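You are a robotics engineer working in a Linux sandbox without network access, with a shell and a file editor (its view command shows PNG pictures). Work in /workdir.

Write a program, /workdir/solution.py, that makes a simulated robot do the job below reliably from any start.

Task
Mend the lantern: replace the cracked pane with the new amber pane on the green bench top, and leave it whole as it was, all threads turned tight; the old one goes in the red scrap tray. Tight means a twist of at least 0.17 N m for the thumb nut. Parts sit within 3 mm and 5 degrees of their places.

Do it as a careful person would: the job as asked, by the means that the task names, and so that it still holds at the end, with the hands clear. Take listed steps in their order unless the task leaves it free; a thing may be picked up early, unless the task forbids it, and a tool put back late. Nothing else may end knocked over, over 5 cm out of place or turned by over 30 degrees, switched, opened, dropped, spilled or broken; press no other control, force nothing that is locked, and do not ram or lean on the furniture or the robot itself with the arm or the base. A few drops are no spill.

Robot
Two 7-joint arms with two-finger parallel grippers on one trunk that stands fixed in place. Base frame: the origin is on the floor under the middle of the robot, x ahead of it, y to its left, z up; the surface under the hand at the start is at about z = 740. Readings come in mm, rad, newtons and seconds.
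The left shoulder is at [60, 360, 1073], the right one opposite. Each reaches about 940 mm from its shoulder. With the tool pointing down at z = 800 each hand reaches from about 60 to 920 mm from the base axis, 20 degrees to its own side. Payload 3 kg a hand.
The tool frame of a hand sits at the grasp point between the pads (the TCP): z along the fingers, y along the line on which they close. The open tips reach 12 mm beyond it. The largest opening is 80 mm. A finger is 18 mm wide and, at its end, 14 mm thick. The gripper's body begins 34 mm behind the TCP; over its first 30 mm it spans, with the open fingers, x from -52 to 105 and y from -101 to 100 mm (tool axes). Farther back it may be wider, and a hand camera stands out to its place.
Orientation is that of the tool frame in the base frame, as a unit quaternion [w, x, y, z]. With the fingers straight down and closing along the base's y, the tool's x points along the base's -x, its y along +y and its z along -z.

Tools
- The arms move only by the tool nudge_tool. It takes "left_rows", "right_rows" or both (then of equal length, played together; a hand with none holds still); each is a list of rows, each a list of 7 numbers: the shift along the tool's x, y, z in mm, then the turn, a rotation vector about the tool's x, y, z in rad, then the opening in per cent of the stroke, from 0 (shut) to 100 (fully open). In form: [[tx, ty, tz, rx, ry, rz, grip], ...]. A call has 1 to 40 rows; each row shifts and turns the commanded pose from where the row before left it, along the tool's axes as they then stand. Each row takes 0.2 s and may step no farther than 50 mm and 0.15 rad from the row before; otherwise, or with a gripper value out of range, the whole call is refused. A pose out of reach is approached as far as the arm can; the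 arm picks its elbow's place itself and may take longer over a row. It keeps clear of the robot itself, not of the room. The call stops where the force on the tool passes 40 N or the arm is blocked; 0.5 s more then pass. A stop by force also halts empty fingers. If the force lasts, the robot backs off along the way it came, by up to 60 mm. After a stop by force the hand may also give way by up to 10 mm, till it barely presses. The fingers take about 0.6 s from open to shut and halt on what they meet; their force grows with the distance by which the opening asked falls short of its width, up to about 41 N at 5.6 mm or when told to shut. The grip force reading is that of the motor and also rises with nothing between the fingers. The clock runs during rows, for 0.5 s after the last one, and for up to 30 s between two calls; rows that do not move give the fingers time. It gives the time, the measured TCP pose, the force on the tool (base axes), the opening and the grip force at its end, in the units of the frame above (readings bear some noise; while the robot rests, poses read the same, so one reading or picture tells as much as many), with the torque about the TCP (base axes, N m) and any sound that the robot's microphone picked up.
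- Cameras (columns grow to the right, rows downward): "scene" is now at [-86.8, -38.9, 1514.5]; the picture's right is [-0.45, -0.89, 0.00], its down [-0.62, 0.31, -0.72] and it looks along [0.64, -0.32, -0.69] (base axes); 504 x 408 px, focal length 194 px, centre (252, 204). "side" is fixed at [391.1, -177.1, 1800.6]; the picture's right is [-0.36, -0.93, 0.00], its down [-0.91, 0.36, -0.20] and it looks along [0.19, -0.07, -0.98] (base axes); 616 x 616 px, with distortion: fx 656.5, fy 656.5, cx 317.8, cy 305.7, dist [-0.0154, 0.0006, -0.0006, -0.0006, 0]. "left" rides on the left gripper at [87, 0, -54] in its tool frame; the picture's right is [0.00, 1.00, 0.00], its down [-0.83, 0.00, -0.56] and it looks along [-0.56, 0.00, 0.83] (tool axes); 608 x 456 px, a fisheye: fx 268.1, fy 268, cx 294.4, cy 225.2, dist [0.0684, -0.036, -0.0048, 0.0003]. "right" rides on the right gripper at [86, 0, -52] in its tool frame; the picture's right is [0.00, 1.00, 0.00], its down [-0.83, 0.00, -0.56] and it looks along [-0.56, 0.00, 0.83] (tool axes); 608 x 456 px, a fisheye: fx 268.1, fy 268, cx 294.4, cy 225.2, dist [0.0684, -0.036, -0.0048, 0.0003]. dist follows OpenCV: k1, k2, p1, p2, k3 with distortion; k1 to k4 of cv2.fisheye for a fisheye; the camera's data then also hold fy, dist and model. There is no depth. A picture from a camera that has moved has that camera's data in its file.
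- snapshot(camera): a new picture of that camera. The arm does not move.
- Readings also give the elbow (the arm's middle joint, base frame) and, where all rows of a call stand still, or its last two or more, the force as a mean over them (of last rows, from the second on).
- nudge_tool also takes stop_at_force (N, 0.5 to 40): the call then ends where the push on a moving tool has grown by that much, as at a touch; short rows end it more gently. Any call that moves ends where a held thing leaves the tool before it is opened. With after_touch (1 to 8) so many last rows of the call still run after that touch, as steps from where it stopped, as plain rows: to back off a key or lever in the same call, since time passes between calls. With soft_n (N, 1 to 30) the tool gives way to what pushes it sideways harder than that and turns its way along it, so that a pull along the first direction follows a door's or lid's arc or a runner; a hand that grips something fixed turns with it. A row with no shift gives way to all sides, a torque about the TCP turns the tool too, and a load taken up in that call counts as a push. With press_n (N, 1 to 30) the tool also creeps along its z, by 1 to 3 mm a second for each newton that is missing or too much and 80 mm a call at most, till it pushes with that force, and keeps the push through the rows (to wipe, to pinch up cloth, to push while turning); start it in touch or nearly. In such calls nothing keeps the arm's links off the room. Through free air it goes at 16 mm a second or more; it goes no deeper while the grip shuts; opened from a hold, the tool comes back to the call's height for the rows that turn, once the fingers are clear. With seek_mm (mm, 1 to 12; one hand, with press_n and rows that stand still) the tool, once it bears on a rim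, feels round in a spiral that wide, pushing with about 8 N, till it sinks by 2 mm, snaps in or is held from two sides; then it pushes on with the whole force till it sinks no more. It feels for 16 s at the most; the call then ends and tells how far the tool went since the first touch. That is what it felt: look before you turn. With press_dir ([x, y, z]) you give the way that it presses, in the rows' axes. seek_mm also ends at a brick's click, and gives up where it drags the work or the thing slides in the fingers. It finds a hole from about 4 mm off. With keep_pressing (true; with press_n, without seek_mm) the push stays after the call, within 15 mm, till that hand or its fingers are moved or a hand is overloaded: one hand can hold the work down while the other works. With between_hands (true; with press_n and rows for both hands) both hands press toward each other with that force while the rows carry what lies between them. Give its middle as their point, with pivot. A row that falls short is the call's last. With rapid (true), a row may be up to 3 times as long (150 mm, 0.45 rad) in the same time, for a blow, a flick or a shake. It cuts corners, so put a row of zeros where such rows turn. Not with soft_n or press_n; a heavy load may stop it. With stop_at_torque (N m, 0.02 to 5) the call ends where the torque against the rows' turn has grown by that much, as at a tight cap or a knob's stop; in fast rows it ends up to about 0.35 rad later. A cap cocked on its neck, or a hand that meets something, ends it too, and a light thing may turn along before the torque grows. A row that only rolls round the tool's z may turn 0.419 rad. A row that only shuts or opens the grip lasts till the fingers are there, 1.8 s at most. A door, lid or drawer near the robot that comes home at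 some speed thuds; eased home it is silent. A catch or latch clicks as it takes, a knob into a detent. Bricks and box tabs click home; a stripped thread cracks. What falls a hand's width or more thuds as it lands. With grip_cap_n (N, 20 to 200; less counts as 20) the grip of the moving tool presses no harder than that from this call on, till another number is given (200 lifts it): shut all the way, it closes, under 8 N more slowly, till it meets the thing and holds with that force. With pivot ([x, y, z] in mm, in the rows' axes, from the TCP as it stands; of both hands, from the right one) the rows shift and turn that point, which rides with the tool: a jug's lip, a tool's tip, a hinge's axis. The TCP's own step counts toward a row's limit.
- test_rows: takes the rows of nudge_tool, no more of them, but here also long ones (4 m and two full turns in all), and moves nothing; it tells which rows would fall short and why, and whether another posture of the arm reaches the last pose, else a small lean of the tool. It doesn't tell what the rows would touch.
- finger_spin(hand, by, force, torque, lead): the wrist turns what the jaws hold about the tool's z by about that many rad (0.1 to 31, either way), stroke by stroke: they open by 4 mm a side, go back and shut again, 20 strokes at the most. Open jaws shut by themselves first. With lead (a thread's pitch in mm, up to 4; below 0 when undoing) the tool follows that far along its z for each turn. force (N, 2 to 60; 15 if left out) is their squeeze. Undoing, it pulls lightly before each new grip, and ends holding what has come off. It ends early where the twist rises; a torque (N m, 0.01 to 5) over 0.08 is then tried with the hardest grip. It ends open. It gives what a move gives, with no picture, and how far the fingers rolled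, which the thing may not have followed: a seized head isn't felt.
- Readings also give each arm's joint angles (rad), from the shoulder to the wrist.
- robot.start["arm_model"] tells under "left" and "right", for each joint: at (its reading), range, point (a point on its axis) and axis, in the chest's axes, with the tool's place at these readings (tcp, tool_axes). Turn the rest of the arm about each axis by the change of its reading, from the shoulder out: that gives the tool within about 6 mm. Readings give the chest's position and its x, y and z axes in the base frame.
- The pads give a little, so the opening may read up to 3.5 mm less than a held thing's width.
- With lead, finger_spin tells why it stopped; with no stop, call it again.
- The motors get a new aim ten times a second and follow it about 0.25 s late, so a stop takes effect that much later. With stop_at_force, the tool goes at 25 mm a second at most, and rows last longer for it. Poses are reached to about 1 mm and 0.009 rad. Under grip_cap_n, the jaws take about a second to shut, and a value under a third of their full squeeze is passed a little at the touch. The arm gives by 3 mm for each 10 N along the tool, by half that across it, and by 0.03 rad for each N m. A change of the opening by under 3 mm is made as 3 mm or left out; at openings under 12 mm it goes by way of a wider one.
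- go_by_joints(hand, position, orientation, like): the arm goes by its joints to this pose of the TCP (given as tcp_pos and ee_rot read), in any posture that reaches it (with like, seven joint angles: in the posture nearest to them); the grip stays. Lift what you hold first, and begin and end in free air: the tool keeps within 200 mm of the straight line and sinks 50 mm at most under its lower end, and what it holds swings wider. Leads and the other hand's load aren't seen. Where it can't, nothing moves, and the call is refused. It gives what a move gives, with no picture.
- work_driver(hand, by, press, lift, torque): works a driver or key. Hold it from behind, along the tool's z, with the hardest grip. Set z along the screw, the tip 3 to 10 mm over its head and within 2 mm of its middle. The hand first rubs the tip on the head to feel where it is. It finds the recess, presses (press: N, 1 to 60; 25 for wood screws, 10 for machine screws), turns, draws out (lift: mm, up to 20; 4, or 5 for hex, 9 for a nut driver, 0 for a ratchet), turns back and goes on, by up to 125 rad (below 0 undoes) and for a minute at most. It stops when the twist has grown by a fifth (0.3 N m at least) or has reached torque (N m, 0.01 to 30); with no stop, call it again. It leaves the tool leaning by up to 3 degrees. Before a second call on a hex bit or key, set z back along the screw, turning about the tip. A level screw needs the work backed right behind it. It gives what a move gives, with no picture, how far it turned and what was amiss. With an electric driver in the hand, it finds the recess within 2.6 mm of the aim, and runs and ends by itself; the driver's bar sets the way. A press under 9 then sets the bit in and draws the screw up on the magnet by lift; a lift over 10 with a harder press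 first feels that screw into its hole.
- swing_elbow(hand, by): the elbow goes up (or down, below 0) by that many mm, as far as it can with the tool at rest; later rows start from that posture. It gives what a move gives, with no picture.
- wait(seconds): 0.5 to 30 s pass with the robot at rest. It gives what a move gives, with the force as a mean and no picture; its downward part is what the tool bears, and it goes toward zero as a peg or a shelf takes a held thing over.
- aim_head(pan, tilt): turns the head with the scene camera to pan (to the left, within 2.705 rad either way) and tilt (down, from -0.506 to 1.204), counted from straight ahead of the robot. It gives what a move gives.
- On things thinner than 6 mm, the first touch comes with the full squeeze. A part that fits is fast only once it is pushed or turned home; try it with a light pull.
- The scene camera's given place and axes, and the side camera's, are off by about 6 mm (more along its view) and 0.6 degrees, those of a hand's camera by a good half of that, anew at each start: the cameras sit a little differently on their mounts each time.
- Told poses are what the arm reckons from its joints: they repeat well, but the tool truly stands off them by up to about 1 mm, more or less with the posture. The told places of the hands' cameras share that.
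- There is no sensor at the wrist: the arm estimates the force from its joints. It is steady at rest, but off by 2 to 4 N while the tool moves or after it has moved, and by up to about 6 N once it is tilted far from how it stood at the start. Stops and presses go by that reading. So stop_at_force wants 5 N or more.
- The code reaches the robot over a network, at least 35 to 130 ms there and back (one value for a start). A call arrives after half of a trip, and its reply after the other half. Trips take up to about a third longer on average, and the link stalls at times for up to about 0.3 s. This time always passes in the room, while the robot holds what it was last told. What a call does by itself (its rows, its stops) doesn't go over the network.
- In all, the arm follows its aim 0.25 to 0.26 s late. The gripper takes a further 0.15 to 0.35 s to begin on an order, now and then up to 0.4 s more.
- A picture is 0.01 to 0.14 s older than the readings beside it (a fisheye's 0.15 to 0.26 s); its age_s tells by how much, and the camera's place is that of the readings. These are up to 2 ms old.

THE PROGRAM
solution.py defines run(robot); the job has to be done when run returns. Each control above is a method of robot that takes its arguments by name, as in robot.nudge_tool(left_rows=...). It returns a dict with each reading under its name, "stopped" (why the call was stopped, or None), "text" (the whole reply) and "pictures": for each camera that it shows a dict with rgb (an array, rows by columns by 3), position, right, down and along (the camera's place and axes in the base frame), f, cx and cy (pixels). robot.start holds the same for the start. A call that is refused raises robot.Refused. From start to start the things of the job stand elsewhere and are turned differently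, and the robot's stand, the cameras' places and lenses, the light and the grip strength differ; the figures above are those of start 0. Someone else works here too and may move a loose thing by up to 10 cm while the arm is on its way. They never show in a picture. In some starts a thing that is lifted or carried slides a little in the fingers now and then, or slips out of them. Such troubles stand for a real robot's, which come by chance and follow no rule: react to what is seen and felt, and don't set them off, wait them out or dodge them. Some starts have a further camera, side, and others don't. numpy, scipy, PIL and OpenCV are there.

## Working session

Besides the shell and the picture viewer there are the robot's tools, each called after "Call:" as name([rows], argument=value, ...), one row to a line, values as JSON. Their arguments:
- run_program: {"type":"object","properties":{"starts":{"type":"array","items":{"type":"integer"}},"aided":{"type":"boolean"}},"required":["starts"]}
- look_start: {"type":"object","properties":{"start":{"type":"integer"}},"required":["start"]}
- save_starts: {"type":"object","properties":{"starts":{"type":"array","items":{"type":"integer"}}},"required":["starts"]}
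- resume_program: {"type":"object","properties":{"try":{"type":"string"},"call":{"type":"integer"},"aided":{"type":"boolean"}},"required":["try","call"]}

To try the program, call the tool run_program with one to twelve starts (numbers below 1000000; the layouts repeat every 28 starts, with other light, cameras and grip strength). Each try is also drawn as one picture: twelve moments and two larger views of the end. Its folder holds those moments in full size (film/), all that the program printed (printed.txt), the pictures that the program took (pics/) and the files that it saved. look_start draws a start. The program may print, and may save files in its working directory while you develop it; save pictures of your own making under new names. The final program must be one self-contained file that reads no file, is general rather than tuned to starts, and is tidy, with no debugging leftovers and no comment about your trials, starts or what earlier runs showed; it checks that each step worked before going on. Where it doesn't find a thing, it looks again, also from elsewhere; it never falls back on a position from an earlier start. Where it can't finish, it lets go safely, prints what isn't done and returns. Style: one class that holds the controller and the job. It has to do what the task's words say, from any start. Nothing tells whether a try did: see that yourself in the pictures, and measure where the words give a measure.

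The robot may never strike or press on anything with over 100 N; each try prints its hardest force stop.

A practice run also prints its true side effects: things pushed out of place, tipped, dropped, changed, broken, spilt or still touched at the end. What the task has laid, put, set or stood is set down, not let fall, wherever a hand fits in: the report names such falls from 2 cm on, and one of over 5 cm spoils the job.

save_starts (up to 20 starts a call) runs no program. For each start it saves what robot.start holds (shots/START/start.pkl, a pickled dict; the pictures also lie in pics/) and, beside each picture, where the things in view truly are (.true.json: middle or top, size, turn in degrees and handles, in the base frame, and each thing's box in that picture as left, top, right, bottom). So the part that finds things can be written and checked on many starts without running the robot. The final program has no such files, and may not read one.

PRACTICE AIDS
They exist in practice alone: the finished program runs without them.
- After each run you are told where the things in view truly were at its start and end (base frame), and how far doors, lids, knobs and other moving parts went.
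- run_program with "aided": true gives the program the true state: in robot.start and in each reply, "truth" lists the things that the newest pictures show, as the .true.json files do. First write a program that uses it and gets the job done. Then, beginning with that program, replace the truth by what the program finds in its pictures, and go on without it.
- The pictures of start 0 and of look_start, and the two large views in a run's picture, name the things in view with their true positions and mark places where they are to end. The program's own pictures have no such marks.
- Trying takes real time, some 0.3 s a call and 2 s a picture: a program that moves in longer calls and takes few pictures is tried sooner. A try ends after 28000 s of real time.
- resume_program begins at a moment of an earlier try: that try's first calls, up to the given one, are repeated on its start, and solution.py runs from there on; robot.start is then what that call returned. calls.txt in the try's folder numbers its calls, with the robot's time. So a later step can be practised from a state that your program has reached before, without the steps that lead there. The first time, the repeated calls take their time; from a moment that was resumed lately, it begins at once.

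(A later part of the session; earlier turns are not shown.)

```bash
cd /workdir && cat src/d_job.py
```

```text
# ---------------------------------------------------------------------------------- the job

ROLLS = (-3.63, 2.05)  # what the last joint can do, counted from where the camera faces the shoulder
EASY_ROLLS = (-3.1, 1.6)  # what it can do wherever the elbow is
STRETCH = (250.0, 716.0)  # how far the wrist may be from the shoulder
ELBOW_UP = (0.0, 0.0, 2.1, 0.0, 1.05, 0.0)  # the angles of the joints after the first, with the upper arm straight up
GIVE = 0.35  # how far the arm yields along the tool for each newton
PITCH, THREAD = 1.0, 6.0  # a nut's rise per turn, and how far it is screwed on
NUT_GRIP = 15.5  # the height of the TCP over a nut's underside
TIGHT = 0.17  # N m
PULL = 0.1  # the last of a nut's way goes in turns this short
QUARTERS = np.arange(4) * np.pi / 2
MOUNT_PLAY = (4, 4, 8, 0.01, 0.01, 0.01)

MAX_LEAN = 0.87  # how far the hand may lean from straight down
ALL_ROUND, HALF_ROUND = np.arange(0, 2 * np.pi, 0.25), np.arange(0, np.pi, 0.1)


def tipped(grasps, tips):
    """The grasps turned about the line on which the fingers close; above 0 the camera's side goes up."""
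    return [G @ pose(turn=(0, tip, 0)) for G in grasps for tip in tips]


def ever_more_tipped(grasps):
    """Lists of the grasps tipped ever farther; less so toward the camera, which would meet the bench."""
    return [tipped(grasps, (tip, -0.65 * tip)) for tip in np.arange(0, 3.6, 0.1)]


def endwise(middle):
    """Grasps from all round on the two ends of a part."""
    return [upright(0, 0, middle, yaw) @ pose(turn=(side * np.pi / 2, 0, 0)) for yaw in ALL_ROUND for side in (-1, 1)]


def across_bar(sides, y, z, places):
    """Grasps from above across a bar that runs along x, at these places on it."""
    return [upright(0, 0, 0, side) @ tool_down((x, y, z), yaw) for side in sides for x in places for yaw in (0, np.pi)]


def stud_holes(*heights):
    return [((x, y, z), np.sign(x * y)) for x in (-WALL, WALL) for y in (-WALL, WALL) for z in heights]


def turned_about(point, turn):
    return pose(point, turn) @ pose(np.negative(point))


# What is known of each kind of part:
#   width, opening: how wide it is where it is held, and how far the fingers open to go round it
#   depth: how far it rises before it is free of its seat
#   period, flip: the turns after which it looks the same; mimic: the one after which it nearly does
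#   keying: the turns after which it goes into its place again; the way round that it was comes first
#   marks, holes: the pattern that it is sought by, and its spots with a hole (1) or without (-1)
#   grasps: the tool's usual poses on it
#   awkward, rises: lists of further ones, the better first, and how much higher the fingers may be set
KINDS = {
    "nut": dict(solids=NUT, width=24.0, opening=36.0, depth=8.0, keying=[0.25],
                period=0.25, flip=np.eye(4), mimic=turned_about((0, 0, 12), (np.pi, 0, 0)),
                marks=top_marks(NUT[:1], 0), holes=[((0, 0, 0), 1), ((0, 0, 22), -1)],
                grasps=[tool_down((0, 0, NUT_GRIP), yaw) for yaw in ALL_ROUND],
                awkward=[*ever_more_tipped([tool_down((0, 0, 14.5), yaw) for yaw in ALL_ROUND]), endwise(11)],
                rises=(0, 5, 10)),
    "roof": dict(solids=ROOF, width=27.0, opening=50.0, depth=20.0, keying=[2 * np.pi, np.pi],
                 period=np.pi / 2, flip=np.eye(4), mimic=upright(0, 0, 0, np.pi / 2),
                 marks=top_marks(ROOF[:1], 0), holes=stud_holes(6),
                 grasps=[tool_down((0, 0, 42), yaw) for yaw in QUARTERS],
                 awkward=ever_more_tipped([tool_down((0, 0, 42), yaw) for yaw in ALL_ROUND]), rises=(0, 5)),
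    "frame": dict(solids=FRAME, width=24.0, opening=42.0, depth=34.0, keying=[2 * np.pi, np.pi],
                  period=np.pi / 2, flip=turned_about((0, 0, 7), unit(np.array([1, 1, 0])) * np.pi),
                  mimic=upright(0, 0, 0, np.pi / 2), marks=top_marks(FRAME, 0), holes=stud_holes(0, 14),
                  grasps=across_bar(QUARTERS, -WALL, 14, [0]),
                  awkward=ever_more_tipped(across_bar(QUARTERS, -WALL, 13, (-20, 0, 20))), rises=(0, 4)),
    "pane": dict(solids=PANE, width=5.0, opening=22.0, depth=88.0, keying=[np.pi],
                 period=np.pi, flip=turned_about(PANE[0].middle, (np.pi, 0, 0)),
                 mimic=turned_about(PANE[0].middle, (0, np.pi / 2, 0)), marks=top_marks(PANE + RACK, -8), holes=[],
                 grasps=across_bar([0], 0, PANE_TOP - 8, [0]),
                 awkward=[tipped(across_bar([0], 0, PANE_TOP - 10, (-33, -22, -12, 12, 22, 33)), np.arange(-0.85, 0.86, 0.05))],
                 rises=(0,)),
}
BROAD = ("roof", "frame")  # these hide much from the camera, and tip in the fingers when they bear on a stud


def new_part(kind, name, home=None):
    """A part that is seated at home, its pose in the lantern, or else is at T: stood there, or fallen."""
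    return Record(**KINDS[kind], kind=kind, name=name, home=home, seated=home is not None, fallen=False, T=None, spot=None)


class Astray(RuntimeError):
    """A part has left the fingers, or isn't where it was put."""

    def __init__(self, part, how):
        super().__init__(f"{part.name} {how}")
        self.part = part


class LanternMender:
    def __init__(self, robot):
        self.robot, self.state = robot, robot.start
        self.use("right")
        self.mount = np.eye(4)  # where the hand's camera truly sits, from where it is told to
        self.held, self.hold = None, None  # the part in the hand, and its pose in the tool frame
        self.nuts = [new_part("nut", "a thumb nut", upright(x, y, SEAT["nut"], 0)) for x, y in STUDS]
        self.roof = new_part("roof", "the roof", upright(0, 0, SEAT["roof"], 0))
        self.frame = new_part("frame", "the frame", upright(0, 0, SEAT["frame"], 0))
        self.panes = [new_part("pane", "a pane", upright(0, 0, 0, yaw) @ pose((0, -WALL, SEAT["pane"])))
                      for yaw in QUARTERS]
        self.new_pane = new_part("pane", "the new pane")
        self.new_pane.solids = PANE + RACK  # till it is lifted, the two are sought as one
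        self.parts = [*self.nuts, self.roof, self.frame, *self.panes, self.new_pane]
        self.lantern = thing(BODY, None, kind="lantern", name="the lantern", period=np.pi)
        self.tray = thing(TRAY, None, kind="tray", name="the scrap tray", period=np.pi,
                          marks=top_marks([solid("red", (-85, 85), (-75, 75), (0, 25))], 0))
        self.rack, self.fixtures = thing(RACK, None), []
        self.old_pane = self.bench = self.cells = self.bare = self.leeway = None
        self.assemble()

    # ------------------------------------------------------------------------------ the arm

    def use(self, hand):
        self.hand, self.side = hand, 1 if hand == "right" else -1
        self.shoulder = np.add(self.robot.start["chest position"], self.robot.start["arm_model"][hand]["point"][0])
        self.aim, self.opening = self.tool(), min(80.0, self.read("gripper_width"))

    def read(self, name):
        return self.state[f"{self.hand}_{name}"]

    def tool(self):
        w, x, y, z = self.read("ee_rot")
        return pose(self.read("tcp_pos"), Rotation.from_quat([x, y, z, w]).as_rotvec())

    def rows(self, poses, openings):
        """The rows that lead from the present aim through these poses, as the tools' argument."""
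        rows = [[*(inverse(A) @ B)[:3, 3], *turn_between(A, B), opening / 0.8]
                for A, B, opening in zip([self.aim, *poses], poses, openings)]
        return {f"{self.hand}_rows": np.round(rows, 6).tolist()}

    def play(self, poses, openings=None, **options):
        """Run one row for each pose, with these openings or the present one. True if nothing stopped them."""
        openings = openings or [self.opening] * len(poses)
        for first in range(0, len(poses), 40):
            last = min(first + 40, len(poses))
            self.state = self.robot.nudge_tool(**self.rows(poses[first:last], openings[first:last]), **options)
            self.aim, self.opening = poses[last - 1], openings[last - 1]
            if self.state["stopped"] or "seek_mm" in options:
                self.aim = self.tool()
            if "press_n" in options and not self.state["stopped"]:
                self.aim = at_height(self.aim, self.tool()[2, 3] - GIVE * options["press_n"])
            if self.held and self.read("gripper_width") < self.held.width - 3.6:
                raise Astray(self.held, "slipped out of the fingers")
            if self.state["stopped"]:
                return False
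        return True

    def set_opening(self, width):
        self.play([self.aim], [width])

    def heed_reading(self):
        """In free air, take half of what the tool lacks of its aim for a lasting error."""
        self.aim = self.aim @ pose((inverse(self.aim) @ self.tool())[:3, 3] / 2, turn_between(self.aim, self.tool()) / 2)

    def wrist(self, T):
        out = T[:3, 3] - self.shoulder
        return T[:3, 3] - 207 * T[:3, 2] - 88 * unit(out - T[:3, 2] * (out @ T[:3, 2]))

    def yaw_for(self, place, roll):
        return bearing(place - self.shoulder) + np.pi - self.side * roll

    def attitude(self, T):
        """The hand's lean from straight down, as a rotation vector, and the roll of its last joint."""
        lean = unit(np.cross(-UP, T[:3, 2])) * lean_of(T)
        roll = self.side * (self.yaw_for(T[:3, 3], 0) - yaw_of(pose(turn=-lean) @ T))
        return lean, wrapped(roll - np.mean(ROLLS)) + np.mean(ROLLS)

    def stretch(self, T):
        return np.linalg.norm(self.wrist(T) - self.shoulder)

    def reaches(self, T):
        """Whether the arm gets there. Far out, the elbow has no choice and the whole roll can be used;
        close in, the wrist is bent too far for the hand to lean."""
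        least, most = ROLLS if self.stretch(T) > 550 else EASY_ROLLS
        return (lean_of(T) < MAX_LEAN and STRETCH[0] + 200 * lean_of(T) < self.stretch(T) < STRETCH[1]
                and least <= self.attitude(T)[1] <= most)

    def can_follow(self, goal):
        """Whether the robot says that the arm can go from where it is to goal. Asked for leaning poses only."""
        if lean_of(goal) < 0.2:
            return True
        poses = self.line(self.aim, goal)
        poses = poses[::-(len(poses) // 40 + 1)][::-1]
        return "fall short" not in self.robot.test_rows(**self.rows(poses, [self.opening] * len(poses)))["text"]

    def line(self, A, B, step=40.0):
        """The poses of a straight move, rolling the way that the last joint can follow."""
        ends = []
        for T in (A, B):
            lean, roll = self.attitude(T)
            ends.append(np.array([*T[:3, 3], *lean, self.yaw_for(T[:3, 3], roll)]))
        change = ends[1] - ends[0]
        count = max(np.linalg.norm(change[:3]) / step, (np.linalg.norm(change[3:6]) + abs(change[6])) / 0.14)
        return [pose(s[:3], s[3:6]) @ tool_down((0, 0, 0), s[6]) for s in np.linspace(*ends, int(count) + 2)[1:]]

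    def move(self, goal, step=40.0, rest=0, **options):
        return self.play(self.line(self.aim, goal, step) + [goal] * rest, **options)

    def align(self, goal):
        """Go exactly to a pose close by, through free air."""
        for _ in range(3):
            self.move(goal, step=15, rest=1)
            self.heed_reading()
            if gap(self.tool(), goal) < 0.7:
                break

    def descend(self, goal, step=2.0):
        """Go gently down to goal, or till the hand bears on something. Tells how far it stays above."""
        for _ in range(6):
            before = self.tool()[2, 3]
            if self.move(goal, step, stop_at_force=6) or not goal[2, 3] + 2 < self.tool()[2, 3] < before - 1:
                break
        return self.tool()[2, 3] - goal[2, 3]

    # ------------------------------------------------------------------------ finding a way

    def assemble(self):
        """Bring the lantern's model, and the pattern it is sought by, up to date with its parts."""
        def solids(parts, count=None):
            return [s for part in parts if part.seated for s in moved(part.solids[:count], part.home)]

        self.lantern.solids = BODY + solids(self.parts)
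        topmost = (solids([self.roof, *self.nuts], 1) or solids([self.frame])
                   or BODY[:1] + POSTS + solids(self.parts))
        self.lantern.marks = top_marks(topmost)

    def where(self, part):
        return self.lantern.T @ part.home if part.seated else part.T

    def parked(self, part):
        """Whether the part stands upright and flat on the bench."""
        return not part.seated and part.T[2, 3] + tilt_of(part.T) * size_of(part.solids) / 2 < BENCH + 4

    def things(self, but=None):
        """All that is known to stand on the bench."""
        loose = [part for part in self.parts if not part.seated and part is not self.held]
        return [item for item in (self.lantern, self.tray, self.rack, *self.fixtures, *loose)
                if item is not but and item.T is not None]

    def rooms(self, poses, width=None, things=None):
        """For each pose of the tool, how far hand and forearm stay off the things and the bench.
        With width, the fingers at that opening count too, and so does the part that they hold."""
        things = self.things() if things is None else things
        moving = [thing(HAND, np.eye(4))]
        if width is not None:
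            moving += [thing(fingers(width), np.eye(4))] + ([thing(self.held.solids, self.hold)] if self.held else [])
        fixed, own = outline(things), outline(moving)
        for T in poses:
            points, theirs = carry_points(T, own), carry_points(inverse(T), fixed)
            forearm = self.wrist(T) + np.outer(np.arange(0, 300, 20), unit(self.shoulder - self.wrist(T)))
            yield min(points[:, 2].min() - BENCH, *(distance_to(item, theirs).min() for item in moving),
                      *(distance_to(item, points).min() for item in things),
                      *(distance_to(item, forearm).min() - 60 for item in things))

    def route(self, goal):
        """The poses of the lowest way to goal that keeps clear of everything, if there is one."""
        start = self.aim
        margin = min(20, *self.rooms([start, goal], self.opening)) - 1.5
        routes = [[start, goal]] if gap(start, goal) < 40 else []
        for first, back in ((0, 0), (0, 100), (100, 100)):
            for level in BENCH + np.arange(80, 420, 30):
                leave, arrive = (at_height(T, max(level, T[2, 3], goal[2, 3])) for T in (start, goal))
                ways = ((leave, first), (leave, back), (arrive, back), (arrive, first))
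                routes.append([start, *(shifted(T, by * heading(bearing(self.shoulder - T[:3, 3]))) for T, by in ways), goal])
        for route in routes:
            legs = [(A, B) for A, B in zip(route, route[1:]) if not np.allclose(A, B)]
            probes = [T for leg in legs for T in self.line(*leg, step=20)]
            if (all(STRETCH[0] - 25 < self.stretch(T) < STRETCH[1] + 4 for T in probes)
                    and all(room > margin for room in self.rooms(probes, self.opening))):
                return [T for A, B in legs for T in self.line(A, B) + [B]] + [goal] * 3
        return None

    def follow(self, route):
        """Run along the route. True if the tool got to its end."""
        if not self.play(route):
            raise RuntimeError("the arm met something on its way")
        lack = inverse(self.tool()) @ route[-1]
        if np.linalg.norm(lack[:3, 3]) > 8 or np.linalg.norm(turn_between(self.tool(), route[-1])) > 0.05:
            self.aim = self.tool()
            return False
        self.heed_reading()
        return True

    def unwind(self):
        """Bring the arm back into its usual posture, with the elbow up. This is done high over the bench,
        so far out that the upper arm stands straight: there the shoulder can turn with the tool at rest."""
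        yaw = bearing(self.lantern.T[:3, 3] - self.shoulder)
        goal = at_height(tool_down(self.shoulder + 540 * heading(yaw), yaw + np.pi), BENCH + 350)
        route = self.route(goal)
        if route:
            self.follow(route)
            x, y, z, w = Rotation.from_matrix(goal[:3, :3]).as_quat().tolist()
            with suppress(self.robot.Refused):
                self.state = self.robot.swing_elbow(hand=self.hand, by=300)
                self.state = self.robot.go_by_joints(hand=self.hand, position=goal[:3, 3].tolist(), orientation=[w, x, y, z],
                                                     like=[self.side * yaw, *ELBOW_UP])
            self.aim = self.tool()

    def travel(self, goal):
        """Go to goal; if the arm falls short, once more from its usual posture."""
        route = self.route(goal)
        if route and self.follow(route):
            return
        self.unwind()
        route = self.route(goal)
        if not route or not self.follow(route):
            raise RuntimeError("the arm can't get to where it has to go")

    def usable(self, poses, margin=15.0, width=None):
        """Those of the poses that are in reach and leave the hand this much room."""
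        poses = [T for T in poses if self.reaches(T)]
        return [T for T, room in zip(poses, self.rooms(poses, width)) if room > margin]
```

```bash
cd /workdir && cat src/f_job.py
```

```text
    # ----------------------------------------------------------------------------- handling

    def hover(self, tool):
        """This pose, but at the lantern raised till all is above its top, as it may have been moved."""
        if gap(tool, self.lantern.T) > 2 * WALL:
            return tool
        moving = [thing(fingers(0), tool)] + ([thing(self.held.solids, tool @ self.hold)] if self.held else [])
        return raised(tool, max(0, outline([self.lantern])[:, 2].max() + 20 - outline(moving)[:, 2].min()))

    def usual_grasp(self, part):
        """One of the usual poses of the tool on the part, if there is one by which it gets to its next place."""
        if part.fallen:
            return None
        T = self.where(part)
        if part.seated or part.kind == "nut":
            wishes = [[T]] if part.spot is None else [turned_by(part.spot, part.period), [T]]
        else:
            wishes = [turned_by(self.lantern.T @ part.home, period) for period in part.keying]
        return first_of(self.best_of([(G, [T @ G, goal @ G]) for G in part.grasps for goal in goals]) for goals in wishes)

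    def awkward_grasp(self, part):
        """A pose of the tool on a part that can't be taken in the usual way."""
        T = self.where(part)
        for grasps in part.awkward:
            for rise in part.rises:
                tools = self.usable([raised(T @ G, rise) for G in grasps], 1, part.opening)
                tool = self.best_of([(tool, [tool, backed(tool, 35)]) for tool in tools])
                if tool is not None:
                    return inverse(T) @ tool
        raise RuntimeError(f"{part.name} lies where the fingers can't get round it")

    def take(self, part):
        """Close the fingers on the part."""
        if abs(self.read("joint angles")[2]) > np.pi / 2:  # the shoulder has turned over
            self.unwind()
        for _ in range(6):
            grasp = self.usual_grasp(part)
            grasp = self.awkward_grasp(part) if grasp is None else grasp
            self.opening = part.opening
            self.travel(self.hover(backed(self.where(part) @ grasp, 35)))
            if not part.fallen and not self.locate(self.lantern if part.seated else part):
                continue
            target = self.where(part) @ grasp
            self.align(backed(target, 26))
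            if self.descend(target, step=5) < 2.5:
                hold = inverse(self.tool()) @ self.where(part)
                self.set_opening(0)
                if abs(self.read("gripper_width") - part.width) < 3.6:
                    self.held, self.hold = part, pose((hold[0, 3], inverse(grasp)[1, 3], hold[2, 3]))
                    self.hold[:3, :3] = inverse(grasp)[:3, :3]
                    return
                self.set_opening(part.opening)
            self.move(backed(target, 35))
            if part.fallen:
                self.find(part, target[:3, 3])
        raise RuntimeError(f"{part.name} can't be grasped")

    def lift(self):
        """Draw the held part straight up, clear of where it stood."""
        part = self.held
        part.solids, part.seated, part.fallen = KINDS[part.kind]["solids"], False, False
        self.assemble()
        goals = [self.hover(raised(self.aim, height)) for height in range(36, 200, 12)]
        if not self.move(next((T for T, room in zip(goals, self.rooms(goals, 0)) if room > 10), goals[0]), step=8):
            raise RuntimeError(f"{part.name} is stuck")

    def pick_up(self, part):
        self.take(part)
        askew = part.fallen or lean_of(self.hold) > 0.01 or abs(self.hold[0, 3]) > 6
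        if part.kind == "nut" and part.seated:
            self.unscrew()
        self.lift()
        if part.kind == "pane" and askew:
            self.regrasp()

    def let_go(self, seated=False):
        part, self.held = self.held, None
        part.T, part.seated = self.tool() @ self.hold, seated
        self.assemble()
        self.set_opening(part.opening)
        self.move(raised(self.aim, 35), step=20, rest=4)

    def bookings(self, but):
        return [thing(part.solids, part.spot) for part in self.parts if part is not but and part.spot is not None]

    def bare_spots(self, part, least, ample):
        """Poses for the part with at least so much bare bench round it; those with ample room, and near, come first."""
        free = self.bare.copy()
        for item in self.things() + self.bookings(but=part):
            cv2.fillConvexPoly(free, footprint(item, self.cells[0, 0]), 0)
        clearance = cv2.distanceTransform(np.pad(free, 1), cv2.DIST_L2, 5)[1:-1, 1:-1] * CELL
        places, spots = self.cells[::4, ::4], []
        remoteness = (np.linalg.norm(places - self.lantern.T[:3, 3], axis=-1)
                      + np.maximum(np.linalg.norm((places - self.shoulder)[..., :2], axis=-1), 600))
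        for yaw in np.arange(0, part.period, np.pi / 12):
            shape = np.zeros((49, 49), np.uint8)
            cv2.fillConvexPoly(shape, footprint(thing(part.solids, upright(0, 0, 0, yaw)), -24 * CELL), 1)
            room = cv2.erode(clearance, shape)[::4, ::4]
            merit = 8 * np.minimum(room, ample) - remoteness
            spots += [(m, place, yaw) for m, place in zip(merit[room > least], places[room > least])]
        return (upright(*place, yaw) for _, place, yaw in sorted(spots, key=lambda spot: -spot[0]))

    def handy_spots(self, part):
        """Bare spots, some way apart, at which the hand has room and to which it gets with ease."""
        found, things = [], self.things() + self.bookings(but=part)
        for spot in self.bare_spots(part, self.leeway, self.leeway):
            tools = [spot @ G for G in part.grasps if self.reaches(spot @ G) and self.stretch(spot @ G) < 700]
            if (tools and all(gap(spot, other) > 25 for other in found)
                    and any(room > 20 and self.route(raised(tool, 30))
                            for tool, room in zip(tools, self.rooms(tools, things=things)))):
                found.append(spot)
                yield spot

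    def plan_parking(self):
        """Book places for the two big parts, as roomy as the bench allows, so that the nuts are put elsewhere."""
        for self.leeway in (34, 26, 20, 14, 6):
            for self.roof.spot in self.handy_spots(self.roof):
                self.frame.spot = first_of(self.handy_spots(self.frame))
                if self.frame.spot is not None:
                    return
        raise RuntimeError("there is no room on the bench for the lantern's parts")

    def set_down(self, choose):
        """Bring the held part down on the first bare spot for which choose gives a tool pose with enough room."""
        ample, tries = self.leeway + 2 if lean_of(self.hold) < 0.6 else 120, 0
        for room, spot in ((room, spot) for room in (14, 4) for spot in self.bare_spots(self.held, room, ample)):
            goal = choose(spot, room + 4)
            if goal is None or self.route(raised(goal, 30)) is None:
                continue
            resting = goal @ self.hold
            self.travel(raised(goal, 30))
            self.check_hold(self.look())
            goal = resting @ inverse(self.hold)
            self.descend(raised(goal, 8), step=5)
            if self.descend(raised(goal, -4)) < 8 + self.unseen_slide():
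                return
            self.move(raised(goal, 30))
            cv2.fillConvexPoly(self.bare, footprint(thing(self.held.solids, resting), self.cells[0, 0]), 0)
            tries += 1
            if tries == 4:
                break
        raise RuntimeError(f"there is no place to put {self.held.name}")

    def unseen_slide(self):
        """How far the held part may hang lower than it is thought to."""
        return 22 if self.held.kind == "pane" else 3

    def park(self):
        """Set the held part down on the bench: upright if the hand can lean that far, else on its side."""
        part, lean = self.held, lean_of(self.hold)
        axis = unit(np.cross(self.hold[2, :3], -UP))
        tilts = np.unique(np.maximum(0 if lean < 1.3 else 1.5, lean - np.arange(0.45, 0.86, 0.08)))
        lies = [pose(turn=axis * tilt) for tilt in tilts]
        lies = [raised(lie, -outline([thing(part.solids, lie)])[:, 2].min()) for lie in lies]

        def choose(spot, margin):
            return first_of(self.carry_pose(spot, part.period, margin if lean < 0.1 else 2.5, lie) for lie in lies)

        self.set_down(choose)
        part.spot = None
        self.let_go()
        if lean < 0.1:
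            self.locate(part)
        else:
            self.find(part, part.T[:3, 3])

    def set_right(self, part):
        """Park a loose part anew till it stands upright and can be taken in the usual way."""
        for _ in range(8):
            if part.seated or (self.parked(part) and self.usual_grasp(part) is not None):
                return
            self.pick_up(part)
            self.park()
        raise RuntimeError(f"{part.name} can't be stood up")

    def regrasp(self):
        """Stand the held pane on the bench, and shift the fingers round it to the middle of its top."""
        pane = self.held
        grasp = min(pane.grasps, key=lambda G: np.linalg.norm(turn_between(G, inverse(self.hold))))

        def choose(spot, margin):
            T = self.best_of([(T, [T @ grasp, T @ inverse(self.hold)]) for T in turned_by(spot, np.pi)], margin + 7)
            return None if T is None else T @ inverse(self.hold)

        self.set_down(choose)
        target = at_height(self.tool() @ self.hold, BENCH) @ grasp
        self.held = None
        self.set_opening(12.5)
        reached = self.follow(self.line(self.aim, target, step=6) + [target] * 2)
        self.held, self.hold = pane, inverse(grasp) if reached else inverse(self.tool()) @ target @ inverse(grasp)
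        self.play([self.aim] * 4, [0] * 4)
        standing = at_height(self.tool() @ self.hold, BENCH)
        self.hold = inverse(self.tool()) @ standing @ pose((pane_shift(self.look(), standing), 0, 0))
        self.lift()

    def seat(self):
        """Lower the held part into its place in the lantern; a nut onto the start of its thread."""
        part, failures = self.held, 0
        home = raised(part.home, THREAD if part.kind == "nut" else 0)
        for _ in range(10):
            goal = first_of(self.carry_pose(self.lantern.T @ home, period) for period in part.keying)
            if goal is None:
                raise RuntimeError(f"{part.name} can't be brought to its place")
            self.travel(self.hover(raised(goal, part.depth + 20)))
            view = self.look()
            self.check_hold(view)
            if not self.locate(self.lantern, view):
                continue
            T, yaw = self.lantern.T @ home, yaw_of(self.tool() @ self.hold)
            goal = upright(*T[:3, 3], yaw - (part.kind != "nut") * wrapped(yaw - yaw_of(T), np.pi)) @ inverse(self.hold)
            self.align(raised(goal, part.depth + 6 + self.unseen_slide()))
            if self.lower(goal, part.depth):
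                return
            self.move(at_height(self.aim, goal[2, 3] + part.depth + 45), step=8)
            failures += 1
            if part.kind != "pane":  # it may have tipped in the fingers
                self.park()
                self.set_right(part)
                self.pick_up(part)
            elif failures % 2 == 0:
                self.regrasp()
        raise RuntimeError(f"{part.name} doesn't go into its place")

    def lower(self, goal, depth):
        """Lower the held part by depth into goal. If a small one bears on a rim, feel for the way in.
        A broad one would tip and wedge on a stud, so it goes on only if it has slipped over both."""
        broad = self.held.kind in BROAD
        entered = raised(goal, depth - 5 if broad else max(depth - 7, -1))
        bears = self.descend(entered) > 3
        if broad and (bears or self.has_tipped()):
            return False
        if bears:
            self.play([self.aim] * 3, press_n=8, seek_mm=4)
            if self.tool()[2, 3] > entered[2, 3] + 3:
                return False
            goal = at_height(self.aim, goal[2, 3])
        if self.aim[2, 3] > goal[2, 3] + 8:
            self.descend(raised(goal, 5), step=5)
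        return self.descend(raised(goal, -2)) < 1.5 + self.unseen_slide()

    def lay_in_tray(self):
        """Lean the held pane over the tray's floor, set its foot down and let it sink on a finger."""
        pane = self.held
        for _ in range(4):
            options = []
            for yaw in yaw_of(self.tray.T) + np.arange(0, 2 * np.pi, np.pi / 12):
                for back, turn in ((42, 0), (42, np.pi), (28, 0), (28, np.pi)):
                    foot = upright(*self.tray.T[:2, 3], BENCH + 5.5, yaw) @ pose((0, back, 0), (0.66, 0, 0))
                    goal = foot @ upright(0, 0, 0, turn) @ inverse(self.hold)
                    options.append(((goal, -heading(yaw + np.pi / 2)), [goal, raised(goal, 40)]))
            choice = self.best_of(options, 3)
            if choice is None:
                raise RuntimeError("the scrap tray is out of reach")
            goal, away = choice
            before = self.tray.T
            self.travel(raised(goal, 40))
            if self.locate(self.tray):
                goal = self.tray.T @ inverse(before) @ goal
                self.descend(raised(goal, 8), step=5)
                if self.descend(raised(goal, -4)) < self.unseen_slide():
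                    break
                self.move(raised(goal, 40))
        else:
            raise RuntimeError("the cracked pane doesn't go into the tray")
        self.held = pane.T = None
        self.move(raised(self.aim, 1))
        for width in (12, 24, 40, 60, 80):
            self.set_opening(width)
        self.move(shifted(self.aim, 5 * away - 4 * UP), step=3)
        self.move(shifted(self.aim, 12 * away), step=3, rest=1)
        self.move(raised(self.aim, 60), step=20, rest=4)

    # --------------------------------------------------------------------------------- nuts

    def stroke_range(self, place):
        """The longest run of rolls through which the hand has room at this place."""
        rolls = np.arange(*EASY_ROLLS, 0.05)
        tall = [item for item in self.things() if item is not self.lantern]
        free = np.array([*self.rooms([tool_down(place, self.yaw_for(place, roll)) for roll in rolls], things=tall)]) > 12
        edges = np.flatnonzero(np.diff(np.r_[0, free, 0])).reshape(-1, 2)
        first, last = max(edges, key=lambda run: run[1] - run[0], default=(0, 0))
        if last - first < 6:
            raise RuntimeError("there is no room to turn a nut")
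        return sorted(self.yaw_for(place, rolls[[first, last - 1]]))

    def yaw(self, T):
        return self.yaw_for(T[:3, 3], self.attitude(T)[1])

    def rolling(self, place, first, last, rise=0.0):
        """The poses of a roll about the tool's own axis, from one yaw to another."""
        shares = np.linspace(0, 1, int(abs(last - first) / 0.4) + 2)[1:]
        return [tool_down(place + rise * share * UP, first + (last - first) * share) for share in shares]

    def grip_anew(self, place, yaw, then=()):
        """Open, roll the hand back to yaw, close it on the nut with the TCP at place and go on through then."""
        eased, now, above = at_height(self.aim, self.tool()[2, 3]), self.yaw(self.aim), place + 2 * UP
        back = [eased, tool_down(above, now), *self.rolling(above, now, yaw)]
        if not self.play([eased] + back, [0] + [self.held.opening] * len(back)):
            raise RuntimeError("the hand met something beside a nut")
        self.aim = self.tool()
        self.play([tool_down(place, yaw)] * 2 + list(then), [self.held.opening] + [0] * (1 + len(then)))

    def unscrew(self):
        nut = self.held
        place = self.where(nut)[:3, 3] + NUT_GRIP * UP
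        low, high = self.stroke_range(place)
        turns = 0.0
        for needed in THREAD / PITCH + np.array([0.6, 2.0, 4.0]):
            while turns < needed:
                more = min((high - low) / (2 * np.pi), needed - turns + 0.01)
                before, after = np.minimum(THREAD, np.array([turns, turns + more]) * PITCH)
                start = place + before * UP
                self.grip_anew(start, low, self.rolling(start, low, low + more * 2 * np.pi, after - before))
                turns += more
            self.hold = inverse(tool_down((0, 0, self.tool()[2, 3] - self.where(nut)[2, 3] - THREAD), 0))
            if self.comes_off():
                return
        raise RuntimeError("a thumb nut doesn't come off")

    def comes_off(self):
        """Raise the nut a little. If the lantern rises with it, lower it again."""
        start = self.aim
        self.held.seated = False
        self.assemble()
        self.move(raised(start, 6), step=3, rest=4)
        found = fit(self.lantern, [self.look()], self.things(but=self.lantern), (5, 5, 4, 0.04, 0.04, 0.1))
        self.held.seated = True
        if (found.T @ self.held.home)[2, 3] < self.where(self.held)[2, 3] + 2.5:
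            return True
        self.move(start, step=2)
        return False

    def screw_down(self):
        """Run the nut down its stud, and then pull it round bit by bit till it is tight.

        One reading of the twist tells little, and its offset is learnt while the nut runs freely.
        The nut is tight once several readings in a row are at twice TIGHT, or once two grips have slipped
        on it at more than TIGHT, or once it drags the pressed-down lantern round, which takes more still."""
        place = at_height(self.tool() @ self.hold, BENCH + SEAT["nut"] + NUT_GRIP)[:3, 3]
        low, high = self.stroke_range(place)
        turns, spent, wary, slips, drags, idle, twists = 0.0, True, 0, 0, 0, [], []

        def twist_over(least, readings):
            return sum(twists[-readings:]) > readings * least

        while not (twist_over(2.2 * TIGHT, 5) or slips == 2 or drags + twist_over(TIGHT, 3) >= 2):
            if turns > THREAD / PITCH + 2:
                raise RuntimeError("a thumb nut doesn't get tight")
            if spent:
                self.grip_anew(place + max(0, THREAD - turns * PITCH) * UP, high)
            before, to_go = self.yaw(self.aim), (THREAD / PITCH - 0.15 - turns) * 2 * np.pi
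            if to_go > PULL and wary <= 0:
                wary = 0 if self.press_round(min(before - low, to_go), stop_at_torque=0.4) else 12
                drags, twists = 0, []
                idle += [] if wary else [self.read("moment")[2]]
            else:
                if not twists:
                    self.dragged(place)  # the lantern also creeps while the nut runs freely
                self.press_round(PULL)
                twists.append(self.read("moment")[2] - np.median(idle or 0))
                drags += int(self.dragged(place) > PULL / 2)
                wary -= not twist_over(TIGHT, 1)
            sunk = self.tool()[2, 3] < place[2] - 1.8
            slips += sunk and twist_over(TIGHT, 6)
            turns += (before - self.yaw(self.aim)) / (2 * np.pi)
            spent = sunk or self.yaw(self.aim) - low < PULL
        if self.tool()[2, 3] > place[2] + 3:
            raise RuntimeError("a thumb nut jams before it is down")

    def press_round(self, angle, **options):
        """Turn the held nut clockwise, pressing on it."""
        yaw = self.yaw(self.aim)
        return self.play(self.rolling(self.aim[:3, 3], yaw, yaw - angle), press_n=10, **options)

    def dragged(self, place):
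        """How far the lantern has turned clockwise round the stud at place since it was last seen."""
        view, last = self.look(), self.lantern.T
        guesses = [pose(place, -angle * UP) @ pose(-place) @ last for angle in np.arange(0, 0.6, 0.04)]
        fits = [fit(thing(self.lantern.solids, T), [view], play=(1, 1, 0, 0, 0, 0.02), reaches=(6, 2)) for T in guesses]
        found = max(fits, key=lambda found: found.count)
        if found.share > 0.35:
            self.lantern.T = found.T
        return turn_between(self.lantern.T, last)[2]

    # -------------------------------------------------------------------------------- steps

    def persist(self, step):
        """Do the step; if its part goes astray, find that and begin again."""
        for tries_left in range(4, -1, -1):
            try:
                return step()
            except Astray as trouble:
                if not tries_left:
                    raise
                self.recover(trouble.part)

    def recover(self, part):
        """Find where the part that was in the fingers last has come to rest."""
        last = (self.tool() @ self.hold)[:3, 3]
        self.held, part.T, part.seated = None, None, False
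        self.assemble()
        self.opening = part.opening
        self.move(self.hover(raised(self.aim, 50)), rest=8)
        if part is not self.old_pane or not self.tray_holds_pane():
            self.find(part, last)

    def take_off(self, part):
        if part.seated:
            self.pick_up(part)
            self.park()
        self.set_right(part)

    def scrap_old_pane(self):
        if self.old_pane.seated or self.old_pane.T is not None:
            self.pick_up(self.old_pane)
            self.lay_in_tray()
            if not self.tray_holds_pane():
                raise Astray(self.old_pane, "can't be seen in the tray")

    def put_on(self, part):
        if part.kind != "pane":
            self.set_right(part)
        if part.seated:
            return
        self.pick_up(part)
        self.seat()
        if part.kind == "nut":
            self.screw_down()
        self.let_go(seated=True)
        view = self.look()
        self.locate(self.lantern, view)
        if part.kind != "nut" and not self.sits_in_place(part, [view]):
            raise Astray(part, "doesn't sit in its place")

    def steps(self):
        first, second = self.nuts
        return [("find the things", self.take_stock),
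                ("take off the first nut", lambda: self.take_off(first)),
                ("take off the second nut", lambda: self.take_off(second)),
                ("take off the roof", lambda: self.take_off(self.roof)),
                ("take off the frame", lambda: self.take_off(self.frame)),
                ("put the cracked pane in the tray", self.scrap_old_pane),
                ("put in the new pane", lambda: self.put_on(self.new_pane)),
                ("put on the frame", lambda: self.put_on(self.frame)),
                ("put on the roof", lambda: self.put_on(self.roof)),
                ("screw on the first nut", lambda: self.put_on(second)),
                ("screw on the second nut", lambda: self.put_on(first)),
                ("draw back", self.draw_back)]

    def draw_back(self):
        self.opening = 80.0
        self.travel(tool_down((350, -330 * self.side, BENCH + 380), np.pi))

    def put_away(self):
        """Set the held part down on the bench or in the tray, or else bring it back to its place in the lantern."""
        try:
            if self.held.kind == "pane":
                self.lay_in_tray()
            else:
                self.park()
        except RuntimeError:
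            if self.held is None:
                return
            self.seat()
            self.let_go(seated=True)

    def give_up(self):
        """Let go of the held part where it is borne, and draw back."""
        try:
            if self.held and (self.held.seated or self.read("contact_force")[2] > 5):
                self.let_go()
            elif self.held:
                self.put_away()
            self.move(self.hover(raised(self.aim, 40)), stop_at_force=10)
            self.draw_back()
        except (RuntimeError, self.robot.Refused) as trouble:
            print(f"The arm stays where it is: {trouble}.")

    def mend(self):
        steps = self.steps()
        for number, (_, step) in enumerate(steps):
            try:
                self.persist(step)
            except (RuntimeError, self.robot.Refused) as trouble:
                print(f"Stopped: {trouble}. Not done: {', '.join(name for name, _ in steps[number:])}.")
                self.give_up()
                return
        print("The lantern is mended.")


def run(robot):
    LanternMender(robot).mend()
```

```bash
cd /workdir && cat src/e_job.py
```

```text
    def best_of(self, options, margin=2.5):
        """The key of the option whose tool poses are all in reach, with most room and least strain."""
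        options = [(key, poses) for key, poses in options if all(map(self.reaches, poses))]
        rooms = self.rooms([T for _, poses in options for T in poses])
        ranked = []
        for key, poses in options:
            room = min([next(rooms) for _ in poses])
            strain = max(3 * abs(self.attitude(T)[1]) + 40 * lean_of(T) + 0.5 * max(0, self.stretch(T) - 690) for T in poses)
            if room > margin:
                ranked.append((strain - min(room, 20) + 0.01 * len(ranked), key, poses))
        ranked.sort(key=lambda entry: entry[0])
        return next((key for _, key, poses in ranked[:12] if all(map(self.can_follow, poses))), None)

    def carry_pose(self, T, period, margin=2.5, lie=np.eye(4)):
        """The tool's pose that has the held part at T, or turned from there by some periods."""
        poses = [turned @ lie @ inverse(self.hold) for turned in turned_by(T, period)]
        return self.best_of([(tool, [tool, raised(tool, 60)]) for tool in poses], margin)

    # ------------------------------------------------------------------------------ looking

    def view_of(self, picture):
        hidden_by = [thing(PALM + fingers(self.read("gripper_width")), self.tool())]
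        if self.held:
            hidden_by.append(thing(self.held.solids, self.tool() @ self.hold))
        return make_view(picture, self.mount, hidden_by)

    def look(self):
        return self.view_of(self.robot.snapshot(camera=self.hand)["pictures"][self.hand])

    def tour(self, places):
        """The views from those of the places to which there is a way, one by one."""
        for route in filter(None, map(self.route, places)):
            self.follow(route)
            yield self.look()

    def guesses(self, item, views, around, radius):
        """Where these views may show the item upright, around a point at the height of its foot."""
        first = -item.period / 2 + (0 if item.T is None else yaw_of(item.T))
        places = search(views, item.marks, around, radius, first + np.arange(0, item.period, 0.1), self.things(but=item))
        return [T for score, T in places if score > 0.6 * places[0][0] > 0.12]

    def is_twin(self, item, T):
        """Whether what looks like the item at T is the other nut."""
        return any(gap(T, self.where(nut)) < 15 for nut in self.nuts if nut is not item and item.solids is NUT)

    def best_fit(self, item, views, guesses):
        """The best of the fits that begin at these poses, leaving out those onto a twin of the item."""
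        fits = [fit(thing(item.solids, T), views, self.things(but=item)) for T in guesses]
        return max((found for found in fits if found.count > 15 and not self.is_twin(item, found.T)),
                   key=lambda found: found.share * found.count, default=Record(share=0.0, count=0))

    def pick_out(self, item, views, around, radius):
        """Give the item the pose in which these views show it. False if they don't."""
        found = self.best_fit(item, views, self.guesses(item, views, around, radius))
        if found.share > 0.35:
            item.T = found.T
        return found.share > 0.35

    def lookouts(self, place, height):
        """Poses at this height, or higher if need be, from which the camera sees a place from each side."""
        aside = (170, -170) if self.held and self.held.kind in BROAD else (0, 100, -100)
        for roll in (0, 1.4, -1.5, -2.9):
            above = tool_down((*place[:2], BENCH + height), self.yaw_for(place, roll))
            poses = [above @ pose((back, across, -up)) for up in (0, 60, 120) for back in (30, 120) for across in aside]
            yield from self.usable(poses, width=self.opening)[:1]

    def find(self, item, last):
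        """Look for a thing that is no longer at the place last: all round there, and then farther off."""
        for around in (last, *(last + 250 * heading(yaw) for yaw in QUARTERS)):
            views, foot = list(self.tour(self.lookouts(around, 300))), np.array([*around[:2], BENCH])
            if views and (self.track_down(item, views, foot) if item.kind in KINDS else self.pick_out(item, views, foot, 330)):
                return
        raise RuntimeError(f"{item.name} can't be found")

    def track_down(self, part, views, around):
        """Have a close look at what may be a stray part in these views. True once its pose is known."""
        part.solids, part.T = KINDS[part.kind]["solids"], None
        found = fit(self.lantern, views, self.things(but=self.lantern), reaches=(12, 8, 5, 3, 2, 2))
        if found.share > 0.4:  # the part may have knocked it aside
            self.lantern.T = found.T
        for place in sightings(views, part.solids, [self.bench, *self.things()], around):
            close = list(self.tour(self.lookouts(place, place[2] - BENCH + 80 + size_of(part.solids) / 2)))
            if len(close) > 1 and self.make_out(part, close, place):
                return True
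        return False

    def sits_in_place(self, part, views, least=0.4):
        """Whether these views show the edges of both the part and the lantern's body where they are due."""
        seated, body = thing(part.solids, self.lantern.T @ part.home), thing(BODY, self.lantern.T)
        return all(fit(item, views, [seated, *self.things()], SNUG, (3, 2, 2)).share > share
                   for item, share in ((seated, least), (body, 0.35)))

    def make_out(self, part, views, place):
        """Give a part that may have come to rest in any way the pose in which these views show it."""
        others, (points, weights) = self.things(), probes(part.solids)
        guesses = tumbled_poses(views, part.solids, [self.bench, *others], place)
        fits = [fit(thing(part.solids, T), views, others, LOOSE) for guess in guesses for T in (guess, guess @ part.mimic)]
        votes = tally(views, part.solids, [self.bench, *others], np.array([carry_points(found.T, points) for found in fits]))
        likely = [(vote + found.share + hole_evidence(views, thing(part.solids, found.T), part.holes, others), found)
                  for vote, found in zip(votes @ weights, fits)
                  if vote > 0.3 and found.share > max(0.25, 1.2 - vote) and not self.is_twin(part, found.T)]
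        best = max(likely, key=lambda entry: entry[0], default=(0, None))[1]
        part.seated = part.kind != "nut" and self.sits_in_place(part, views, 0.4 if part.kind == "pane" or not best else 0.8 * best.share)
        if best and not part.seated:
            part.T = max(best.T, best.T @ part.flip, key=lambda T: T[2, 2])
            part.fallen = part.kind == "pane" or not self.parked(part)
            if self.parked(part):
                part.T = at_height(levelled(part.T), BENCH)
        self.assemble()
        return part.seated or part.T is not None

    def locate(self, item, view=None):
        """Fix a thing's pose from where the hand is. True if it was still about where it had been."""
        last, views = item.T, [view or self.look()]
        found = fit(item, views, self.things(but=item))
        if found.share < 0.55:
            elsewhere = self.best_fit(item, views, self.guesses(item, views, last[:3, 3], 120))
            found = max(found, elsewhere, key=lambda other: other.share)
        if found.share < 0.4 or found.count < 25:
            self.find(item, last[:3, 3])
            return False
        item.T = found.T
        return gap(item.T, last) < 6 and abs(turn_between(item.T, last)[2]) < 0.1

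    def fit_held(self, view, T, play, reaches):
        """Fit the held part, beginning at T; play is along and about the tool's axes."""
        bare = Record(**{**vars(view), "hidden_by": view.hidden_by[:1]})
        play = np.multiply(play, (1, 1, 1, *[self.held.kind in BROAD] * 3))
        return fit(thing(self.held.solids, T), [bare], self.things(), play, reaches, self.tool())

    def check_hold(self, view):
        """See how the part sits in the fingers: as it was grasped, unless it has clearly slid or turned."""
        if self.held.kind == "pane":  # it is seen edge-on, which tells too little
            return
        found = self.fit_held(view, self.tool() @ self.hold, (1.5, 0.3, 0.5, 0.008, 0.01, 0.02), (5, 3, 2, 2))
        if found.share < 0.7:
            turns = [(0, 0, 0)]
            if self.held.kind in BROAD:
                turns += [(0, 0, 0.1), (0, 0, -0.1), (0, 0.15, 0), (0, -0.15, 0)]
            starts = [raised(self.tool() @ pose(turn=turn) @ self.hold, -by) for turn in turns for by in (0, 4, 8, 12)]
            slid = max((self.fit_held(view, T, (2, 0.3, 2, 0.03, 0.05, 0.02), (8, 5, 3, 2, 2)) for T in starts),
                       key=lambda other: other.share)
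            found = slid if slid.share > found.share + 0.15 else found
        if found.share > 0.35:
            view.hidden_by[1].T, self.hold = found.T, inverse(self.tool()) @ found.T

    def has_tipped(self):
        """Whether the held part has turned in the fingers since it was last seen there."""
        found = self.fit_held(self.look(), self.tool() @ self.hold, (0.5, 0.3, 0.5, 0.02, 0.02, 0.01), (5, 3, 2, 2))
        return found.share < 0.35 or abs(tilt_of(found.T) - tilt_of(self.tool() @ self.hold)) > 0.04

    def tray_holds_pane(self):
        """Whether a good part of a pane shows on the floor of the tray."""
        floor = carry_points(self.tray.T, level_grid(9 * UP, 18, CELL))
        if any((plan_view(view, "amber", floor, [self.tray]) > 0).sum() * CELL ** 2 > 0.4 * 93 * PANE_TOP
               for view in self.tour(self.lookouts(self.tray.T[:3, 3], 200))):
            self.fixtures.append(thing(SCRAP, self.tray.T))
            return True
        return False

    # ------------------------------------------------------------------------- taking stock

    def spot_lantern(self, lookout):
        """Seek the lantern with both hands' cameras, and take the nearer arm for the job.
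        lookout is where the hands go for it, as (x, y to their own side, roll), if anywhere."""
        seen, self.mount = [], np.eye(4)
        for hand in ("left", "right"):
            self.use(hand)
            if lookout:
                place = np.array([lookout[0], -self.side * lookout[1], BENCH + 410])
                self.move(at_height(self.aim, place[2]))
                self.move(tool_down(place, self.yaw_for(place, lookout[2])), rest=4)
            around = np.array([self.aim[0, 3] + 100, self.aim[1, 3], BENCH])
            seen += search([self.look()], self.lantern.marks, around, 400, HALF_ROUND, step=4, count=1)
        score, T = max(seen, key=lambda entry: entry[0])
        if score < 0.4:
            return False
        self.lantern.T = T
        idle, busy = ("right", "left") if T[1, 3] > 0 else ("left", "right")
        for hand in (idle, busy):
            self.use(hand)
            self.opening = 80.0
            self.move(at_height(self.aim, BENCH + 400))
            if hand == idle:
                self.move(tool_down((300, -430 * self.side, BENCH + 410), np.pi))
        return True

    def survey_bench(self):
        """Look over the bench from high up and fix the lantern roughly. Gives the views, if that works."""
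        middle, views = self.lantern.T[:3, 3], []
        for roll, shift in ((0, (90, -200)), (0, (90, 200)), (0, (30, 0)), (-2.9, (0, 0))):
            self.move(tool_down(middle + 370 * UP, self.yaw_for(middle, roll)) @ pose((*shift, 0)), rest=4)
            views.append(self.look())
        # The last two views are from opposite sides, so a camera that sits askew errs in opposite ways.
        A, B = (search([view], self.lantern.marks, middle, 150, HALF_ROUND, count=1)[0][1] for view in views[2:])
        between = upright(*(A[:3, 3] + B[:3, 3]) / 2, yaw_of(A))
        found = fit(thing(self.lantern.solids, between), views[2:], reaches=(8, 5, 3, 3), mount_play=MOUNT_PLAY)
        if found.share < 0.5:
            return None
        self.lantern.T, self.mount = found.T, found.mount
        self.map_bench(remounted(views, self.mount))
        return views

    def map_bench(self, views):
        """Note where the views show bare bench, the wall that rises from its back edge, and the leaflet."""
        self.cells = level_grid(self.lantern.T[:3, 3], 150, CELL)
        seen = np.max([plan_view(view, "bench", self.cells) for view in views], 0) > 0.5
        self.bare = cv2.morphologyEx(seen.astype(np.uint8), cv2.MORPH_CLOSE, np.ones((3, 3)))
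        inner = self.cells[cv2.erode(self.bare, np.ones((7, 7))) > 0]
        middle, sides, angle = cv2.minAreaRect(inner[:, :2].astype(np.float32))
        back = heading(np.radians(angle) + np.pi / 2 * (sides[0] > sides[1]))
        back *= np.sign(back[:2] @ middle)
        depth, length = np.sort(sides) / 2 + 3 * CELL
        self.bench = thing([solid("bench", (-length, length), (-depth, depth), (-30, 0))],
                           upright(*middle, BENCH, bearing(back) - np.pi / 2))
        self.fixtures = [thing(ROOM_WALL, self.bench.T @ pose((0, depth, 0)))]
        around, facing = self.lantern.T[:3, 3], yaw_of(self.bench.T)
        for radius, play, step in ((400, 1.0, 4), (20, 0.08, 2)):
            yaws = facing + play * np.linspace(-1, 1, 11 + int(30 * play))
            (score, T), = search(views[:4], leaflet_marks(), around, radius, yaws, [self.lantern], step, 1)
            around, facing = T[:3, 3], yaw_of(T)
        if score > 0.4:
            self.fixtures += [thing(BOARD, T @ board) for board in BOARDS]

    def side_lookouts(self):
        """For each pane a pose, if there is one, from which the camera sees it from outside."""
        middle, places = self.lantern.T[:3, 3], []
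        for pane in self.panes:
            outward = bearing(self.where(pane)[:3, 3] - middle)
            poses = [tool_down(middle + 170 * UP + far * heading(outward + aside), outward + turn) @ pose((-87, 0, 0))
                     for far in (217, 185, 155) for aside in (0, 0.4, -0.4) for turn in (0, 0.45, -0.45, 0.9, -0.9)]
            places += self.usable(poses, width=self.opening)[:1]
        return places

    def calibrate(self):
        """Look at the lantern from all round, which also tells how the camera sits on the hand.
        Gives the views, if they all agree."""
        middle = self.lantern.T[:3, 3]
        above = [tool_down(middle + height * UP, self.yaw_for(middle, roll))
                 for height, roll in ((280, -3.0), (200, -2.9), (200, -1.5), (200, 1.3))]
        places = self.usable(above, width=self.opening) + self.side_lookouts()
        views = list(self.tour(sorted(places, key=lambda T: self.attitude(T)[1])))
        if len(views) < 4:
            return None
        found = fit(self.lantern, views, reaches=(12, 8, 8, 5, 3, 2, 2), mount_play=MOUNT_PLAY)
        self.lantern.T, self.mount = found.T, found.mount
        views = remounted(views, self.mount)
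        shares = [fit(self.lantern, [view], play=(0.1, 0.1, 0, 0, 0, 0), reaches=(2,)).share for view in views]
        return views if min(shares) > 0.35 else None

    def spot_crack(self, views):
        """Take as the old pane the one that shows pale lines, or else the only one that can't be seen."""
        shares = np.array([max(crack_share(view, self.where(pane), [self.lantern]) for view in views)
                           for pane in self.panes])
        second, most = np.sort(shares)[-2:]
        if most > 0.08 and most > 2 * second:
            self.old_pane = self.panes[shares.argmax()]
        elif most < 0.06 and (shares < 0).sum() == 1:
            self.old_pane = self.panes[shares.argmin()]
        else:
            return False
        self.old_pane.name, self.new_pane.home = "the cracked pane", self.old_pane.home
        return True

    def pick_out_around(self, item, views, height):
        """Find a thing on the bench near the lantern; if these views don't show it, in new ones."""
        around = self.lantern.T[:3, 3] + height * UP
        if self.pick_out(item, views, around, 450):
            return
        for yaw in np.arange(0, 2 * np.pi, np.pi / 3):
            views = list(self.tour(self.lookouts(around + 200 * heading(yaw), 360)))
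            if views and self.pick_out(item, views, around + 200 * heading(yaw), 300):
                return
        raise RuntimeError(f"{item.name} can't be found")

    def take_stock(self):
        for lookout in (None, (450, 150, 0), (550, 350, 0), (450, 150, -2.9)):
            high = self.spot_lantern(lookout) and self.survey_bench()
            close = high and self.calibrate()
            if close and self.spot_crack(close):
                break
        else:
            raise RuntimeError("the lantern and its cracked pane can't be made out")
        high = remounted(high, self.mount)
        self.map_bench(high + close)
        self.pick_out_around(self.tray, high, 0)
        self.pick_out_around(self.new_pane, high, 8)
        self.rack.T, self.lantern.period = self.new_pane.T, np.pi / 2  # no thing is ever turned round far
        self.plan_parking()
```

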